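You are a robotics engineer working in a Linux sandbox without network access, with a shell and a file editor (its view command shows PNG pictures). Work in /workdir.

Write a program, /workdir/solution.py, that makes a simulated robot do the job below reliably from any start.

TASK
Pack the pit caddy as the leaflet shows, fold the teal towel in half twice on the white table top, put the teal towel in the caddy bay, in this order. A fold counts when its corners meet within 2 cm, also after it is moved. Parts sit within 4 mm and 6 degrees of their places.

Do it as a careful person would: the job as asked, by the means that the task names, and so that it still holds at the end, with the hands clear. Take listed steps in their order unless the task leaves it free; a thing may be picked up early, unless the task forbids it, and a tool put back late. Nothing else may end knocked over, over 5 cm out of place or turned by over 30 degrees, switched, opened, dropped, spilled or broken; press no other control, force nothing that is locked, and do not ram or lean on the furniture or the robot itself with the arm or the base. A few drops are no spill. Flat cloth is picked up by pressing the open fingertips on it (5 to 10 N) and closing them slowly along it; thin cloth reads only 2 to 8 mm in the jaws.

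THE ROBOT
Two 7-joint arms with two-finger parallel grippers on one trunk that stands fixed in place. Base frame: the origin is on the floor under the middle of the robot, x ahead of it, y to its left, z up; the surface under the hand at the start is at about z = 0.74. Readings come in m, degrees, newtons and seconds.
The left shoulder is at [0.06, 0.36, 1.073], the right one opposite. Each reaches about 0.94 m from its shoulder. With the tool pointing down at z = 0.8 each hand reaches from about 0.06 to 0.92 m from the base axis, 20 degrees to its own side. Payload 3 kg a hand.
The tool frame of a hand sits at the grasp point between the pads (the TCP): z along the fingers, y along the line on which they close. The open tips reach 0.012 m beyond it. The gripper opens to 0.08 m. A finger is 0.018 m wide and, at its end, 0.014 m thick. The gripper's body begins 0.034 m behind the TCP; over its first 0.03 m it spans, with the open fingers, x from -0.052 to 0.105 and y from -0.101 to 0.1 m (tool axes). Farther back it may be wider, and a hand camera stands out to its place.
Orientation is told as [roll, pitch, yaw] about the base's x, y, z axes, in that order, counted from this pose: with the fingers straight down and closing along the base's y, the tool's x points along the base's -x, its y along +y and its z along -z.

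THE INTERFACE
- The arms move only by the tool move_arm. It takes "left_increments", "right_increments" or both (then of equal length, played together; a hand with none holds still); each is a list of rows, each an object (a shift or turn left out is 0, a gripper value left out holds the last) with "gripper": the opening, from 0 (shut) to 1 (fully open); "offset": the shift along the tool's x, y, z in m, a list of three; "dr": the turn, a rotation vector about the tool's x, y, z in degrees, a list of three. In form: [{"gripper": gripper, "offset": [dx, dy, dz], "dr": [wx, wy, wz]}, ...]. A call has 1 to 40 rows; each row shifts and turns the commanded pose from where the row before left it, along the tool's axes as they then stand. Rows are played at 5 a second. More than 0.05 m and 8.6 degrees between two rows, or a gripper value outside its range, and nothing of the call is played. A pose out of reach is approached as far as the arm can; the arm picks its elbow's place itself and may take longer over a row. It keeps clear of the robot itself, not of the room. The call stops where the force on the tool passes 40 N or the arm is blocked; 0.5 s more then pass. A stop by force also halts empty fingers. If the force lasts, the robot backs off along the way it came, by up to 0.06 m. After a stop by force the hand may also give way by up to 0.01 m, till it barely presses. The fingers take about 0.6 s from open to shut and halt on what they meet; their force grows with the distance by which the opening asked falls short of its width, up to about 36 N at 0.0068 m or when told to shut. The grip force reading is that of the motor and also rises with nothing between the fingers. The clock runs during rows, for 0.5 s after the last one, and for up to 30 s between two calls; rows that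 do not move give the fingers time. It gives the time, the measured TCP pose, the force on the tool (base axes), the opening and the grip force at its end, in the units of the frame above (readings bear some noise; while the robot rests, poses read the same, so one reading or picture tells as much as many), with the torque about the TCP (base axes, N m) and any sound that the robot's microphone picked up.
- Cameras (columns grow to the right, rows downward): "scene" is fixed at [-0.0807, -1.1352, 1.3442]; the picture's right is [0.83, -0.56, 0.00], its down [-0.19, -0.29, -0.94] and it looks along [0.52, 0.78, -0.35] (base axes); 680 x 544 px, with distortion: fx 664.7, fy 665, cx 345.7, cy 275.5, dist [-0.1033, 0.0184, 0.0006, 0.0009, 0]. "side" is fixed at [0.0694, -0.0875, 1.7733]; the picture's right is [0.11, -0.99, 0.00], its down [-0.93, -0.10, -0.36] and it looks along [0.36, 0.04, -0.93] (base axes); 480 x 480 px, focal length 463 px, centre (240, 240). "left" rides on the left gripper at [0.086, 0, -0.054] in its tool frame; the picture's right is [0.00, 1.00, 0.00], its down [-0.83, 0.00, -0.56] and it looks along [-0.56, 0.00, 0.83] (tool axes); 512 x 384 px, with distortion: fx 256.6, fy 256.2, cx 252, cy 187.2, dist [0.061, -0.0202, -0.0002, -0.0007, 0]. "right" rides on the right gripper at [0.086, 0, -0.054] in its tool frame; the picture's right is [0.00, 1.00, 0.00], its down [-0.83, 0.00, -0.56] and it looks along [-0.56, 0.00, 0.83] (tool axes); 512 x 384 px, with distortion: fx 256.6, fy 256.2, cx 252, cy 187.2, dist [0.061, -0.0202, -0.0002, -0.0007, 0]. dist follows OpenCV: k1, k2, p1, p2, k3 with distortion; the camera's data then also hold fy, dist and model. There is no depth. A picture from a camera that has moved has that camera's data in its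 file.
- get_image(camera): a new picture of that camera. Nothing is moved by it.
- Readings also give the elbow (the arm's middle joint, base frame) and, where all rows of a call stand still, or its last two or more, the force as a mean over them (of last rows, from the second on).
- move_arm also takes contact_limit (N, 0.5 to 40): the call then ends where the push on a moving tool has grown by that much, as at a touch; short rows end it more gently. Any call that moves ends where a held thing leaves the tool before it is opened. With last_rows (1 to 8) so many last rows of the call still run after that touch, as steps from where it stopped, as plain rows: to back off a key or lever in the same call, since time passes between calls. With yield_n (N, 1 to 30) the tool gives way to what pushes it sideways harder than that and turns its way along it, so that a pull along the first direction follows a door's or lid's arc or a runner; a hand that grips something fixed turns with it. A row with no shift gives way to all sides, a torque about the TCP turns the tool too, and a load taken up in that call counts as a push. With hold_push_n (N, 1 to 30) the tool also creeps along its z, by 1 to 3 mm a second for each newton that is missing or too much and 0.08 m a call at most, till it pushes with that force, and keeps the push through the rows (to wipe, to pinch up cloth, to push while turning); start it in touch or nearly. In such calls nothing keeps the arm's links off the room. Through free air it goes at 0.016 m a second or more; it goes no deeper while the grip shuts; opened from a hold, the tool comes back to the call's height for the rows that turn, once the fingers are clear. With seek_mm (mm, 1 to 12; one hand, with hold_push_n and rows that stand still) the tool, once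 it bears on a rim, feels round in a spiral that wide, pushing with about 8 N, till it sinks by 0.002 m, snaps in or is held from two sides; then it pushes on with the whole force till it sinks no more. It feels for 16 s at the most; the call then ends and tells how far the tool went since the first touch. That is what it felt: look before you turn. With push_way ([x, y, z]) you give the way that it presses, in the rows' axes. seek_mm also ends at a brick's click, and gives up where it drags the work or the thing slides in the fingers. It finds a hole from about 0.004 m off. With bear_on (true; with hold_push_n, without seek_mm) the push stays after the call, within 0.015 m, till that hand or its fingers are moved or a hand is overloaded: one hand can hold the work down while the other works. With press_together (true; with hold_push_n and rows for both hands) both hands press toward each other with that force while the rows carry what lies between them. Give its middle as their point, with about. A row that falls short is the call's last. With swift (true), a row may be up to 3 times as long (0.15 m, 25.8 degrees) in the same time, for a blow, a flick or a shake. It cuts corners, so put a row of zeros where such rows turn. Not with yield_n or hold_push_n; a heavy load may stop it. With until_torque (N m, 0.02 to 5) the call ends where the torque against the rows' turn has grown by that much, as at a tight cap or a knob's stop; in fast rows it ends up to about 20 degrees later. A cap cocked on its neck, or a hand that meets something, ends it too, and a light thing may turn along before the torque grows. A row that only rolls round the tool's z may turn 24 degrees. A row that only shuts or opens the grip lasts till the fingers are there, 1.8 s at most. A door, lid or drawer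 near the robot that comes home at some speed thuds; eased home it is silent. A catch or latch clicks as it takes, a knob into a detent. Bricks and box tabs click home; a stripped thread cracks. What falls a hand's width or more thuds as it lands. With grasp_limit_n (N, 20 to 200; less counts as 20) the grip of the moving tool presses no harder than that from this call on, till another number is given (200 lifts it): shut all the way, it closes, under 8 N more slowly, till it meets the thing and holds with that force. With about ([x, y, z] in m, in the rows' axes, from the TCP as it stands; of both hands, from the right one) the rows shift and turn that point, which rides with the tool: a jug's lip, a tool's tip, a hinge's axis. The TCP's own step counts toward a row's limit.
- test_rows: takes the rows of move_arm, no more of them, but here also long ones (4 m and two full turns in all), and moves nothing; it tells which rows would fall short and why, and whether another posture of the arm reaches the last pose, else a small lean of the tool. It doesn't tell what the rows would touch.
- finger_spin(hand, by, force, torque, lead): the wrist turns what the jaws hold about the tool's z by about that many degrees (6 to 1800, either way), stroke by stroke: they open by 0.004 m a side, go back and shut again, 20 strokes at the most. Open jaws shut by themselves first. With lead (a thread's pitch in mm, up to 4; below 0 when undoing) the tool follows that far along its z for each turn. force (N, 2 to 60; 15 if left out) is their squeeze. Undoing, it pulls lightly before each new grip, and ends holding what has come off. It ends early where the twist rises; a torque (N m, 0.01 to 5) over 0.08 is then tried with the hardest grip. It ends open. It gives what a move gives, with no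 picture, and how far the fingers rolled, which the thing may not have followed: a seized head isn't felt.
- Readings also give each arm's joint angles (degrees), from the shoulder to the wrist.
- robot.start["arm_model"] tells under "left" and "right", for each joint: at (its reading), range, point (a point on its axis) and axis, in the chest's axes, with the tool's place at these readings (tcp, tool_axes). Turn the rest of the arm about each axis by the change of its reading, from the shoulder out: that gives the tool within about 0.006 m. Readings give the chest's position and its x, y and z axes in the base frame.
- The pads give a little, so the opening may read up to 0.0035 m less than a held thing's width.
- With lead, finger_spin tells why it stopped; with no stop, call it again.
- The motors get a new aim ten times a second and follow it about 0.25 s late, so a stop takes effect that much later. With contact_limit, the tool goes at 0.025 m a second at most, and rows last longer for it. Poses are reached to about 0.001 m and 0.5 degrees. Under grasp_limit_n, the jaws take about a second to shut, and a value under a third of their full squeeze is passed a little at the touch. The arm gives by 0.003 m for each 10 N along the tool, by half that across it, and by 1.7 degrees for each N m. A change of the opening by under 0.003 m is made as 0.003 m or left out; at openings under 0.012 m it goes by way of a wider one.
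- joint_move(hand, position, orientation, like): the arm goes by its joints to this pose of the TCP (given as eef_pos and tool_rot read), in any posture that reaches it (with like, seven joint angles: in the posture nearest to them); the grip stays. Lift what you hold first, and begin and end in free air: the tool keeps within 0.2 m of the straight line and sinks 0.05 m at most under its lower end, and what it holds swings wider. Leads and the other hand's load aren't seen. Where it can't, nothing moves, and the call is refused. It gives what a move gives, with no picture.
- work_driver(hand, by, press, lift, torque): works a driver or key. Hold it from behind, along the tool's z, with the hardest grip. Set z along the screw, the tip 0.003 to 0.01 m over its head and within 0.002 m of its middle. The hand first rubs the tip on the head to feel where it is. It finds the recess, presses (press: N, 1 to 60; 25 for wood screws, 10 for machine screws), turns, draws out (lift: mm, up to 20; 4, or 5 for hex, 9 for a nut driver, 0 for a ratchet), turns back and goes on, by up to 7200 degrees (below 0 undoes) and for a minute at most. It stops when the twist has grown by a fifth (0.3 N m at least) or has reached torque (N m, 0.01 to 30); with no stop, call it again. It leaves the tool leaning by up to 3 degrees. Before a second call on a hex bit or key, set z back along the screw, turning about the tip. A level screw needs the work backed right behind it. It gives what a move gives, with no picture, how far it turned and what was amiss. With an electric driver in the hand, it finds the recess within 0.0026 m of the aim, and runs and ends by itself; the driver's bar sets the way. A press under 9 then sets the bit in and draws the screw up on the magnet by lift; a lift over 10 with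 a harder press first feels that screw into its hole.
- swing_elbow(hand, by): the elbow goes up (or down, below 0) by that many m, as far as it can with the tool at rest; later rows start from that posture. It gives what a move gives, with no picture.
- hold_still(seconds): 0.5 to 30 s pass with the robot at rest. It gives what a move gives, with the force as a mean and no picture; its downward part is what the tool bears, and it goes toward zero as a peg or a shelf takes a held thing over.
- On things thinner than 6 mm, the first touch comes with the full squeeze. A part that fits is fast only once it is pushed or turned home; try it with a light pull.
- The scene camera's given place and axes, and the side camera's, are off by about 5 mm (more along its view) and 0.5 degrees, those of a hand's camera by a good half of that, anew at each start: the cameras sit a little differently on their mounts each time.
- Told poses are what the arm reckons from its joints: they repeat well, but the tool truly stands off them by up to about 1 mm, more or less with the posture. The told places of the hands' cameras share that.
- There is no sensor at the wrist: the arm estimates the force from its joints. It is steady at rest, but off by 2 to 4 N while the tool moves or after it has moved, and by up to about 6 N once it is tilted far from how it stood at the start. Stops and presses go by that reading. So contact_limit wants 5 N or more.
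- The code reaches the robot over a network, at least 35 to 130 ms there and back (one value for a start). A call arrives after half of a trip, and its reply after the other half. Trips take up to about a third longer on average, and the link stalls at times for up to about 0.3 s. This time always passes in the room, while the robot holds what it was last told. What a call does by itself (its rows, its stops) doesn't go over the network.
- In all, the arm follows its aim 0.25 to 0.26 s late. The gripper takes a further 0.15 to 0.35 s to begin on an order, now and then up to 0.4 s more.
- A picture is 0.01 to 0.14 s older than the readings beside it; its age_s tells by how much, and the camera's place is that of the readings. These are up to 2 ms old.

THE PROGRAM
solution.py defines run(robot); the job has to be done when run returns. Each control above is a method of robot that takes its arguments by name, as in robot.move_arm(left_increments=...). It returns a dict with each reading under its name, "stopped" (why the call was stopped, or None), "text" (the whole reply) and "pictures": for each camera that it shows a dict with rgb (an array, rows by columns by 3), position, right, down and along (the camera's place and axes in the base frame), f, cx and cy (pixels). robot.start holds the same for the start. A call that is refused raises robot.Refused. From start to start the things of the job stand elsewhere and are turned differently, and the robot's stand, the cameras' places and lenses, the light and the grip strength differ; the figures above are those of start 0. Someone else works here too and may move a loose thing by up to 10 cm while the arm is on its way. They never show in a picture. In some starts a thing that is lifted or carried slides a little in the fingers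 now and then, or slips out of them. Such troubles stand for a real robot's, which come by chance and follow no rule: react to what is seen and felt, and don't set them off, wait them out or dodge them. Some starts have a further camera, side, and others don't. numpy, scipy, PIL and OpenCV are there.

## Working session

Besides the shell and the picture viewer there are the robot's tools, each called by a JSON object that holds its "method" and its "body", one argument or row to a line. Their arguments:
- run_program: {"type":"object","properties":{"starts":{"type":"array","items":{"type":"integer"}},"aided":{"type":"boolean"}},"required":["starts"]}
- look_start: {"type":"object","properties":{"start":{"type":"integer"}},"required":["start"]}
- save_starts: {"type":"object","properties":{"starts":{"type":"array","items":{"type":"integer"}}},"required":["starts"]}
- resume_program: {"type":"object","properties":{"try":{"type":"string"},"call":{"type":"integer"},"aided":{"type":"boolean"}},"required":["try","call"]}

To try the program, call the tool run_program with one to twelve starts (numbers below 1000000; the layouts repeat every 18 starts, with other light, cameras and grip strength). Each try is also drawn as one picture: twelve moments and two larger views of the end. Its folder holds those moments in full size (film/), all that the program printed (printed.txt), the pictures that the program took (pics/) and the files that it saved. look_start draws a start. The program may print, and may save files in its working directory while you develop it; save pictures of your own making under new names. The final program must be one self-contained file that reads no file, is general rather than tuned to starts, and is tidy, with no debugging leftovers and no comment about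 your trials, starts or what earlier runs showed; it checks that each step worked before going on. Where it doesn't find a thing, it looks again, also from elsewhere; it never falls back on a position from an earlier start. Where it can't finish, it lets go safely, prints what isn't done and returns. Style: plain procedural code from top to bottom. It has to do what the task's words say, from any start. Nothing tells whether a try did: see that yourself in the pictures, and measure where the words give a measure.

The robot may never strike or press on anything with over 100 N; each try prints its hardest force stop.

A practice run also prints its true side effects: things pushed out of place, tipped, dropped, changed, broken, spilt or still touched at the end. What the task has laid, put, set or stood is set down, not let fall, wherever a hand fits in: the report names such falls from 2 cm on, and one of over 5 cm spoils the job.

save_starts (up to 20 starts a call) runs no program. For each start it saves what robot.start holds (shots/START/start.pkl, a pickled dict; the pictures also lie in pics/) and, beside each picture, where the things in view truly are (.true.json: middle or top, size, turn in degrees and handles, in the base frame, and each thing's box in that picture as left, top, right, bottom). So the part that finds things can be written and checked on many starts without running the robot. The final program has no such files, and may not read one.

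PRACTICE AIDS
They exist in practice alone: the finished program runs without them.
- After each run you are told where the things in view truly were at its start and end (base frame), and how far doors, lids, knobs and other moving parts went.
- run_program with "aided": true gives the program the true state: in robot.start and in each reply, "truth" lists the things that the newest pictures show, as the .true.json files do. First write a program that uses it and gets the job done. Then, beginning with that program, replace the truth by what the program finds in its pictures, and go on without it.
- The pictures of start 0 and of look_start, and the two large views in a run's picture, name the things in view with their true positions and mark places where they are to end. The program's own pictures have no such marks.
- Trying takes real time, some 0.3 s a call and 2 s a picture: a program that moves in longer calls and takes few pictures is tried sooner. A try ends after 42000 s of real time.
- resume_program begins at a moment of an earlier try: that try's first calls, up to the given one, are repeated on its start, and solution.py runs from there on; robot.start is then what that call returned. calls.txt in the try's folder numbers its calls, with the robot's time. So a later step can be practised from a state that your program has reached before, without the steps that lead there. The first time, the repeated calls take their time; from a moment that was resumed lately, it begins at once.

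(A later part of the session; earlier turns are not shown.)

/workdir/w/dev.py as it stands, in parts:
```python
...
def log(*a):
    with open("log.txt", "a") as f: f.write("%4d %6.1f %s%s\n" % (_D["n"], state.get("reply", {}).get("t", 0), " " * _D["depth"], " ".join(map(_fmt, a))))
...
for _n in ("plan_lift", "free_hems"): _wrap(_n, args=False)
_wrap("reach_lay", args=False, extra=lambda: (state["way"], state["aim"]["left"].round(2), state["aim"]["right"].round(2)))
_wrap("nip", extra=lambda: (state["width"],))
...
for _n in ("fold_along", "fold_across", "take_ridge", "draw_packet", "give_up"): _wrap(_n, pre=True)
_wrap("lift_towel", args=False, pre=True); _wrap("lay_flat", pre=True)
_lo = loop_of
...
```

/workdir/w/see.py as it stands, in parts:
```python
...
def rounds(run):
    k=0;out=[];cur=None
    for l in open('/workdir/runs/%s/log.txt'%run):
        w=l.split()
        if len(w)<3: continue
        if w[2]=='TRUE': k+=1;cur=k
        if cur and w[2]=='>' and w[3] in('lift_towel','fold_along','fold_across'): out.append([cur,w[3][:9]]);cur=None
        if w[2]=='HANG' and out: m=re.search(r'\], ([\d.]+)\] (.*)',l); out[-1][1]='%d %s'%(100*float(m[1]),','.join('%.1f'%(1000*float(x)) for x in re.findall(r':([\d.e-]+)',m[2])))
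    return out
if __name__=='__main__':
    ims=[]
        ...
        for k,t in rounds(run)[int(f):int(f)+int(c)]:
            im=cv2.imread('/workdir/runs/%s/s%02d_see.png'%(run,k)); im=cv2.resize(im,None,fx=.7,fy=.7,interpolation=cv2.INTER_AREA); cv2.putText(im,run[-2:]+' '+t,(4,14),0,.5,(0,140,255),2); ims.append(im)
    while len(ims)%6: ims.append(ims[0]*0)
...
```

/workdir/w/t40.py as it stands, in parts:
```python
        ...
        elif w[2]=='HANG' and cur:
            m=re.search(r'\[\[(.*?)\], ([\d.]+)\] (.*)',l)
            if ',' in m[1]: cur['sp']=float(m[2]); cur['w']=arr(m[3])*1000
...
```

```bash
cd /workdir/w && cat > see2.py <<'EOF'
# montage of all see pictures: see2.py RUN_NN:firstcall:count
import sys,re,cv2,numpy as np
def entries(run):
    return re.split(r'\n(?= *\d+ +\d+\.\d )',open('/workdir/runs/%s/log.txt'%run).read())
def pics(run):
    k=0;out=[];tag=''
    for l in entries(run):
        w=l.split()
        if len(w)<3: continue
        if w[2]=='TRUE': k+=1; out.append([k,int(w[0]),tag]); tag=''
        if w[2]=='HANG': m=re.search(r'\], ([\d.]+)\] (.*)',l); tag='%d %s'%(100*float(m[1]),','.join('%.1f'%(1000*float(x)) for x in re.findall(r':([\d.e-]+)',m[2])))
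        if w[2]=='>' and w[3]=='lay_flat': tag+=' f'; fl=float(w[-1])
        if w[2]=='reach_lay' and tag.endswith(' f') and 'None' not in l:
            m=[x for x in re.findall(r'\[([^\[\]]*)\]',l) if len(x.split())==2]; tag+='%+.1f'%(fl*np.sign(float(m[-1].split()[0])))
        if w[2]=='stroke': tag+='s'
    return out
if __name__=='__main__':
    ims=[]
    for a in sys.argv[1:]:
        run,f,c=a.split(':'); run=run.replace('_','_start')
        for k,n,t in [p for p in pics(run) if p[1]>=int(f)][:int(c)]:
            im=cv2.imread('/workdir/runs/%s/s%02d_see.png'%(run,k)); im=cv2.resize(im,None,fx=.7,fy=.7,interpolation=cv2.INTER_AREA); cv2.putText(im,run[-2:]+' '+t,(4,14),0,.5,(0,100,255),2); ims.append(im)
    while len(ims)%6: ims.append(ims[0]*0)
    cv2.imwrite('a.png',np.vstack([np.hstack(ims[i:i+6]) for i in range(0,len(ims),6)]))
EOF
python3 see2.py 101_67:660:24 && echo ok
```

```text
ok
```

View /workdir/w/a.png

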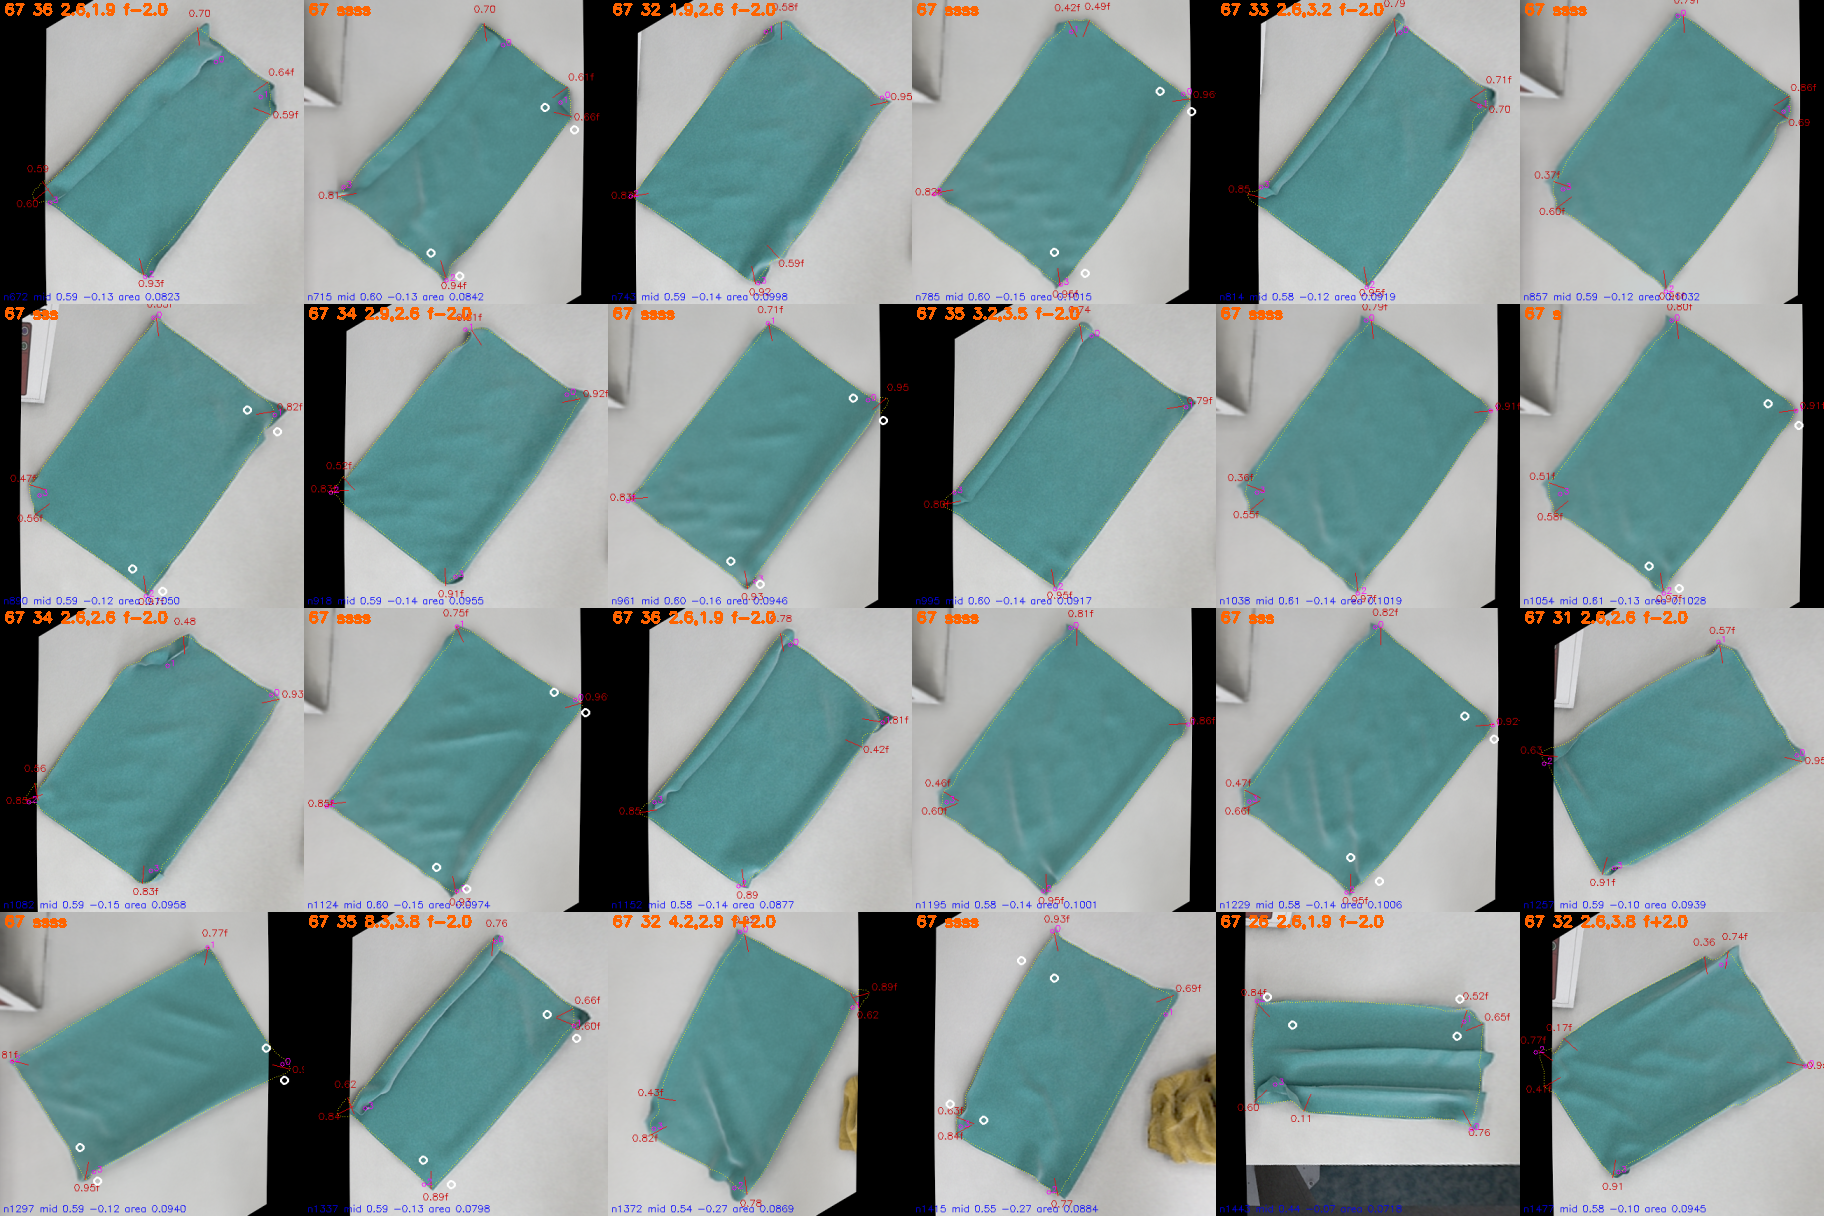

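```bash
cd /workdir/w && cat > t44.py <<'EOF'
import sys,glob,re,numpy as np
from see2 import entries
rows=[]
for d in sorted(glob.glob('/workdir/runs/%s_*'%sys.argv[1])):
    run=d.split('/')[-1]; cur=None; out=[]
    for l in entries(run):
        w=l.split()
        if len(w)<3: continue
        if w[2]=='HANG': m=re.search(r'\], ([\d.]+)\] (.*)',l); cur=dict(n=w[0],sp=float(m[1]),f=0,l=[]); out.append(cur)
        if w[2]=='>' and w[3]=='lay_flat': fl=float(w[-1]); cur['want']=1
        if w[2]=='reach_lay' and cur and cur.pop('want',0) and 'None' not in l:
            m=[x for x in re.findall(r'\[([^\[\]]*)\]',l) if len(x.split())==2]; cur['f']=fl*np.sign(float(m[-1].split()[0]))
        if w[2]=='LACKS': cur['l'].append('%d/%d'%(max(float(x) for x in l[l.index('[')+1:l.index(']')].split()),1000*float(w[-1])))
        if w[2]=='>' and w[3]=='fold_along': cur['l'].append('F')
    print(run[-2:],' ; '.join('%d%+.0f %s'%(c['sp']*100,c['f'],'>'.join(c['l'])) for c in out if c['l']))
EOF
python3 t44.py 101
```

```text
62 21+2 11/99>4/101>F ; 34+2 33/93>21/95>23/95 ; 35-2 56/85>59/87>11/99>8/99 ; 37-2 20/98>17/100 ; 34-2 35/89>41/90 ; 33-2 9/102>4/101>F ; 19+0 41/91>45/93 ; 37-2 29/96>10/98>12/98 ; 37-2 20/101>15/103 ; 35-2 46/84>49/83 ; 36-2 16/100>8/100 ; 36-2 19/99>8/100>F
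63 25+2 100/80>98/82>84/81>86/82 ; 20-2 27/98>14/100 ; 35-2 7/105>5/105>F ; 22+2 22/97>27/98 ; 32-2 22/94>20/95 ; 35-2 81/82>73/82 ; 33-2 26/95>19/98>20/98 ; 34-2 67/83>72/82 ; 30-2 28/95>18/96 ; 33-2 65/82>70/83 ; 35-2 63/83>58/81 ; 34+2 40/89>34/89 ; 35-2 7/103>4/102>F
64 31+2 62/86>63/84 ; 16+2 20/98>3/100>F ; 35+2 21/101>11/100 ; 34-2 31/90>35/89 ; 35-2 31/90>37/90 ; 34-2 27/98>32/96 ; 35-2 30/90>36/91 ; 35-2 45/84>44/85 ; 35-2 6/104>2/103>F ; 18-2 38/92>9/98>9/100 ; 33-2 6/103>5/102>F
65 24+2 49/90>52/91 ; 32-2 17/100>13/100 ; 34-2 21/100>27/99 ; 35-2 12/99>8/98>F ; 37+2 21/100>6/101>F ; 31-1 53/82>56/82 ; 30-2 25/93>5/99>F
66 22+2 63/84>69/85 ; 31-2 53/80>52/84>53/85 ; 33-2 30/91>25/92 ; 34-2 49/84>52/83 ; 35-2 51/84>54/85 ; 29+2 63/82>53/83 ; 35-2 41/87>11/101>14/103 ; 34-2 39/94>30/97>21/97 ; 36-2 46/88>45/87 ; 36-2 9/101>4/101>F
67 25+2 36/86>33/88>33/88 ; 36-2 75/82>49/84 ; 32-2 32/99>21/101 ; 33-2 47/91>17/103>22/105 ; 34-2 44/95>27/94 ; 35-2 30/91>15/101>18/102 ; 34-2 40/95>22/97 ; 36-2 43/87>18/100>12/100 ; 31-2 34/93>31/94 ; 32+2 58/86>51/88 ; 32+2 28/94>28/98>28/98 ; 34-2 17/102>7/103>F
68 34+2 20/96>20/95 ; 35-2 51/89>7/100>F ; 38+2 25/98>6/100>F ; 32+1 39/96>42/94 ; 39-2 5/101>4/101>F ; 30-1 30/93>26/96>30/96 ; 27-2 69/83>71/83 ; 37-2 26/94>24/95 ; 38-2 22/94>27/93 ; 35-2 50/84>50/83 ; 37-2 13/97>19/94 ; 35-2 47/88>16/94>18/94 ; 35-2 50/83>61/85>62/86
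69 38+0 55/82>52/83 ; 31-2 47/89>42/89 ; 32+2 45/90>37/89 ; 36-2 11/103>10/102 ; 35-2 68/83>66/83 ; 34-2 57/83>43/93>39/96>36/96 ; 37+2 42/90>36/89 ; 37-2 54/86>46/87 ; 33-2 15/104>6/103>F ; 28+0 68/82>60/87>61/87 ; 33-2 47/89>42/89 ; 35-2 55/88>49/88 ; 26-2 50/86>30/92>34/91
```

```bash
cd /workdir/w; python3 seq.py 097 | grep -o "F([0-9,]*)" | tr '\n' ' '; cat > t45.py <<'EOF'
# before/after pictures of fold_along
import sys,glob,re,cv2,numpy as np
from see2 import entries
def arr(s): return np.array([float(x) for x in re.findall(r'-?\d+\.?\d*(?:e-?\d+)?',s)])
ims=[]
for d in sorted(glob.glob('/workdir/runs/%s_*'%sys.argv[1])):
    run=d.split('/')[-1]; k=0; pend=None
    for l in entries(run):
        w=l.split()
        if len(w)<3: continue
        if w[2]=='TRUE':
            k+=1; tc=arr(l[l.index('['):l.index(']')]).reshape(4,3)
            if pend:
                g=1000*np.linalg.norm(tc[[0,2]]-tc[[1,3]],axis=1)
                print(run[-2:],w[0],g.round(),'z before',((pend[1][:,2]-.74)*1000).round(),'after',((tc[:,2]-.74)*1000).round(),ws)
                if g.max()>20: ims+=[cv2.imread(d+'/s%02d_see.png'%j) for j in (k-1,k)]
                pend=None
        if w[2]=='>' and w[3]=='fold_along': pend=(k,tc); ws=[]
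        if pend and w[2]=='nip': ws.append(l[l.rindex('{'):].strip())
        if pend and w[2]=='pull_taut': ws.append(w[-1])
        if w[2]=='fold_along' and 'False' in l: pend=None
while len(ims)%4: ims.append(ims[0]*0)
cv2.imwrite('a.png',np.vstack([np.hstack(ims[i:i+4]) for i in range(0,len(ims),4)]))
EOF
echo; python3 t45.py 101
```

```text
F(7,17) F(21,12) F(7,3) F(32,52) F(26,13) F(5,10) F(20,23) F(9,5) F(22,9) F(33,18) F(30,14) F(3,3) F(4,5) F(6,31) F(2,21) F(3,36) F(41,36) F(6,21) F(9,9) F(8,27) F(6,17) F(14,4) F(43,38) F(43,49) F(17,12) 
62 925 [ 4. 11.] z before [ 1. 10.  7.  4.] after [1. 1. 1. 9.] ['{left:0.0026,right:0.0026}', '0.3613']
62 1531 [ 7. 19.] z before [ 1.  6. 13. 14.] after [ 6.  9. 20.  1.] ['{left:0.0026,right:0.0023}', '0.3601']
63 753 [37.  3.] z before [7. 1. 1. 7.] after [1. 1. 6. 4.] ['{left:0.0024,right:0.0024}', '0.3616']
63 1689 [21. 10.] z before [19.  1.  1.  8.] after [21.  2.  5. 11.] ['{left:0.0024,right:0.0024}', '0.3621']
64 678 [77.  7.] z before [1. 6. 1. 1.] after [1. 1. 4. 5.] ['{left:0.0023,right:0.0023}', '0.3467']
64 1215 [14.  5.] z before [ 1. 12.  1. 14.] after [ 1. 13.  3.  1.] ['{left:0.0029,right:0.0029}', '0.3662']
64 1475 [ 2. 13.] z before [11.  1.  6.  1.] after [ 1.  2. 12.  6.] ['{left:0.0023,right:0.0023}', '0.3624']
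65 902 [ 2. 12.] z before [10.  1.  3.  7.] after [1. 2. 9. 1.] ['{left:0.0023,right:0.0023}', '0.3623']
65 1155 [5. 8.] z before [4. 1. 6. 5.] after [14. 10.  1.  8.] ['{left:0.0029,right:0.0029}', '0.3604']
65 1497 [ 9. 17.] z before [ 7.  1. 12.  4.] after [ 5.  1. 19.  2.] ['{left:0.0022,right:0.0029}', '0.3761']
66 1607 [4. 8.] z before [8. 1. 1. 7.] after [1. 3. 3. 3.] ['{left:0.0024,right:0.0024}', '0.3631']
67 1636 [24. 20.] z before [11. 12.  1.  1.] after [ 5. 23. 13. 13.] ['{left:0.0026,right:0.0026}', '0.363']
68 638 [44. 40.] z before [ 7.  7.  1. 13.] after [1. 4. 1. 1.] ['{left:0.0025,right:0}', '{left:0.0025,right:0.0028}', '0.3736']
68 775 [20. 12.] z before [15.  9.  1. 11.] after [20.  1.  2. 12.] ['{left:0.0025,right:0.0022}', '0.3726']
68 1022 [40. 39.] z before [13. 12.  3.  5.] after [10.  1.  1.  4.] ['{left:0.0025,right:0.0028}', '0.363']
69 1457 [9. 9.] z before [5. 1. 8. 2.] after [9. 6. 7. 5.] ['{left:0.0023,right:0.0023}', '0.3618']
```

View /workdir/w/a.png

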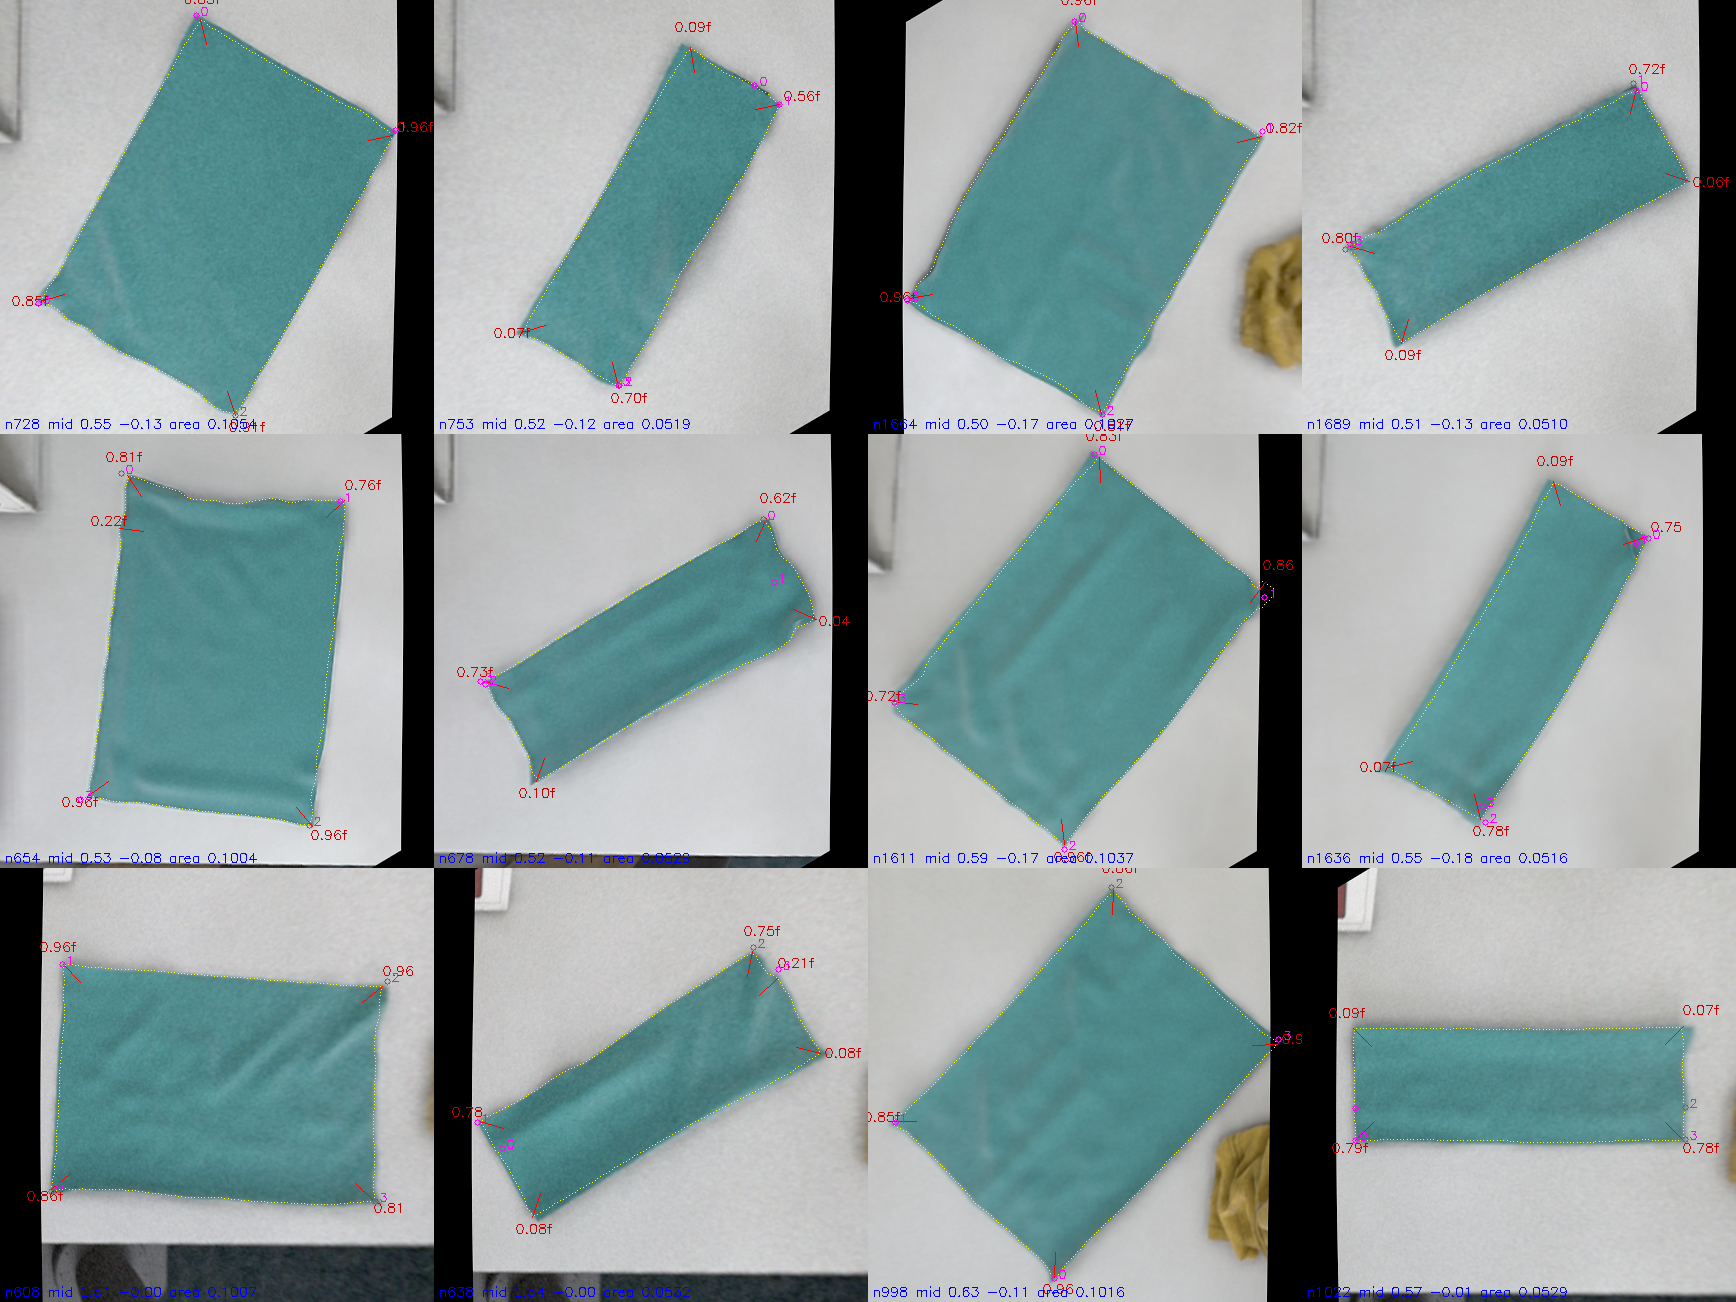

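```bash
cd /workdir/w && cat > t46.py <<'EOF'
# packets: log + pictures
import sys,glob,re,cv2,numpy as np
from see2 import entries
ims=[]
for d in sorted(glob.glob('/workdir/runs/%s*'%sys.argv[1])):
    run=d.split('/')[-1]; k=0; on=False
    for l in entries(run):
        w=l.split()
        if len(w)<3: continue
        if w[2]=='TRUE': k+=1
        if w[2]=='GAP':
            on=True; print('\n'+run[-2:],w[0],' '.join(w[3:]).replace('. ',' '),end=' '); im=cv2.imread(d+'/s%02d_see.png'%k)[90:-90,90:-90].copy(); cv2.putText(im,'%s %s %s'%(run[-2:],w[0],w[4]),(4,14),0,.5,(0,100,255),2); ims.append(im)
        if on and w[2]=='RECT': print(' '.join(w[3:]).replace('. ',' ').split('->')[0],'NO'*('None' in l),end=' ')
        if on and w[2]=='PTIP': print('tip',np.round([float(x) for x in re.findall(r'\[([^\]]*)\]',l)[-1].split()]),end=' ')
        if on and w[2]=='nip': print('nip',re.search(r'left:([\d.e-]+),right:[\d.e-]+}\s*$',l)[1],end=' ')
        if on and w[2] in('draw_packet','smooth_corner','edge_near') and w[-1] in('False','None'): print(w[2],'FAILED',end=' ')
        if w[2]=='STOWED': on=False
while len(ims)%7: ims.append(ims[0]*0)
cv2.imwrite('a.png',np.vstack([np.hstack(ims[i:i+7]) for i in range(0,len(ims),7)]))
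EOF
python3 t46.py 101; echo; for s in 64 68; do grep -A8 "> take_ridge" ../runs/101_start$s/log.txt | cut -c1-250 | grep -v "^--" | grep "take_ridge\|move\|STOP" | head -9; done
```

```text
62 1557 table 21 [-8 2 18 0 2 22 2 3 1 5 -7 11.] [198 139 195 133.] 6.3   tip [ 2. 16.] draw_packet FAILED 
62 1574 table 19 [-5 4 3 -3 8 9 6 -2 1 2 -9 2.] [197 146 198 136.] 10.6  NO 
63 1718 table 19 [11 -1 1 -3 3 1 -8 1 7 -0 -2 13.] [198 140 201 140.] 2.9   tip [ 7. 10.] nip 0.0065 
63 1743 table 14 [ 8 0 1 -3 1 2 -5 0 7 1 -2 13.] [197 140 201 141.] 2.2   nip 0.0043 
63 1759 bay 12 [ 3 1 5 -3 2 7 -3 -0 13 2 -2 17.] [202 142 201 140.] 3.1   tip [1. 6.] 
63 1778 bay 13 [ 4 1 5 -2 0 7 -3 -1 11 1 -0 17.] [202 139 201 142.] 2.8   
65 927 table 19 [-6 -2 5 -0 -5 7 9 -3 1 -3 10 8.] [203 143 200 138.] 6.3   tip [-7. 10.] nip 0.0061 
65 956 table 22 [-4 -3 5 0 -9 4 7 -1 1 -3 12 8.] [201 149 199 137.] 9.6  NO 
65 1181 table 18 [-2 5 11 -5 1 9 -3 -3 1 10 -3 1.] [194 143 204 136.] 7.1   tip [10.  7.] nip 0.0046 
65 1207 table 17 [-1 4 15 -4 -0 13 -3 -3 4 7 -1 1.] [199 142 200 137.] 7.1  NO 
65 1524 table 63 [ 2 5 1 26 21 13 -6 -7 32 -22 -18 5.] [217 161 213 134.] 21.4  NO 
66 1640 table 17 [-6 -2 6 -5 2 10 9 -3 1 1 2 1.] [202 137 199 138.] 4.3   tip [-7. 10.] nip 0.0038 
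66 1672 table 16 [-5 0 7 -3 3 10 8 -5 1 0 2 1.] [200 137 197 138.] 3   nip 0.0043 
66 1691 bay 13 [-2 -1 12 -2 4 14 3 -4 5 2 0 6.] [202 139 202 139.] 2.7   tip [-1.  5.] 
66 1712 bay 14 [-3 -1 11 -4 4 14 4 -4 5 2 0 5.] [202 139 203 139.] 3   
67 1661 table 37 [ -8 -7 1 16 9 1 -11 -9 18 3 7 19.] [198 139 203 138.] 3.6   tip [-12.  20.] nip 0.0067 
67 1689 table 35 [ -9 -7 1 17 9 1 -10 -11 9 3 9 10.] [197 139 200 137.] 3.7   nip 0.0061 
67 1705 bay 63 [-21 -4 16 -16 1 12 42 -9 16 -5 13 27.] [198 139 206 138.] 4.2   tip [-6. 25.] 
67 1720 table 24 [ -2 0 7 2 3 5 -4 -11 24 3 7 20.] [186 150 205 137.] 4.8  NO 
68 1055 table 55 [ 29 8 1 2 4 13 -16 -24 1 -15 11 10.] [196 136 199 139.] 3.5   tip [15. 22.] draw_packet FAILED 
68 1072 table 59 [ 34 4 1 4 5 5 -19 -22 1 -18 14 6.] [199 136 197 140.] 2.9   tip [14. 22.] edge_near FAILED draw_packet FAILED 
68 1087 table 60 [ 35 3 -2 5 5 4 -19 -23 1 -21 15 5.] [204 105 195 141.] 2.3  NO 
69 1482 table 21 [ 5 3 1 -3 12 1 -5 -7 7 3 -8 4.] [201 149 201 137.] 11.7  NO 
 683 1152.9  > take_ridge  right [ 0.464  -0.1474] [-0.8661 -0.4998]
 685 1154.3    move None [] [r, [ 0.4656 -0.1465  0.7588], [-0.4  1.3  2. ], 0.0447]
 686 1155.9    move None [] [r, [ 0.4658 -0.1471  0.7543], [0.8 0.3 4.5], 0, [-0.04 -0.07 -0.13], [ -0.2 -15.5  29.8]]
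 687 1163.7  take_ridge -> False 
1219 2217.2  > take_ridge  left [ 0.6032 -0.0961] [0.4999 0.8661]
1221 2218.7    move None [] [l, [ 0.6023 -0.0966  0.7585], [1.2 1.  1.3], 0.0449]
1222 2220.3    move None [] [l, [ 0.6027 -0.0969  0.755 ], [1.  0.  5.2], 0, [0.16 0.29 0.16], [   0.   -14.8 -119.9]]
1223 2228.5  take_ridge -> False 
1480 2717.4  > take_ridge  right [ 0.625  -0.1083] [ 1.     -0.0096]
 643 1020.8  > take_ridge  right [ 0.4855 -0.0322] [-0.8588 -0.5124]
 645 1022.1    move None [] [r, [ 0.4866 -0.0311  0.7596], [0.9 0.9 1.3], 0.045]
 646 1023.6    move None [] [r, [ 0.4873 -0.0308  0.755 ], [ 2.1 -0.1  3.4], 0.0012, [ 0.   -0.07 -0.07], [  0.1 -14.9  30.7]]
 654 1046.5  take_ridge -> False 
 780 1282.5  > take_ridge  right [ 0.6497 -0.0267] [ 0.9999 -0.0112]
 782 1283.7    move None [] [r, [ 0.6484 -0.0263  0.7594], [-0.4 -0.5  0.3], 0.045]
 783 1285.2    move None [] [r, [ 0.6489 -0.0264  0.7554], [0.5 0.7 5.5], 0.0034, [0.02 0.06 0.09], [ -0.3 -14.9 179.3]]
 791 1308.9  take_ridge -> False 
1027 1759.0  > take_ridge  left [ 0.6282 -0.0067] [ 1.     -0.0008]
```

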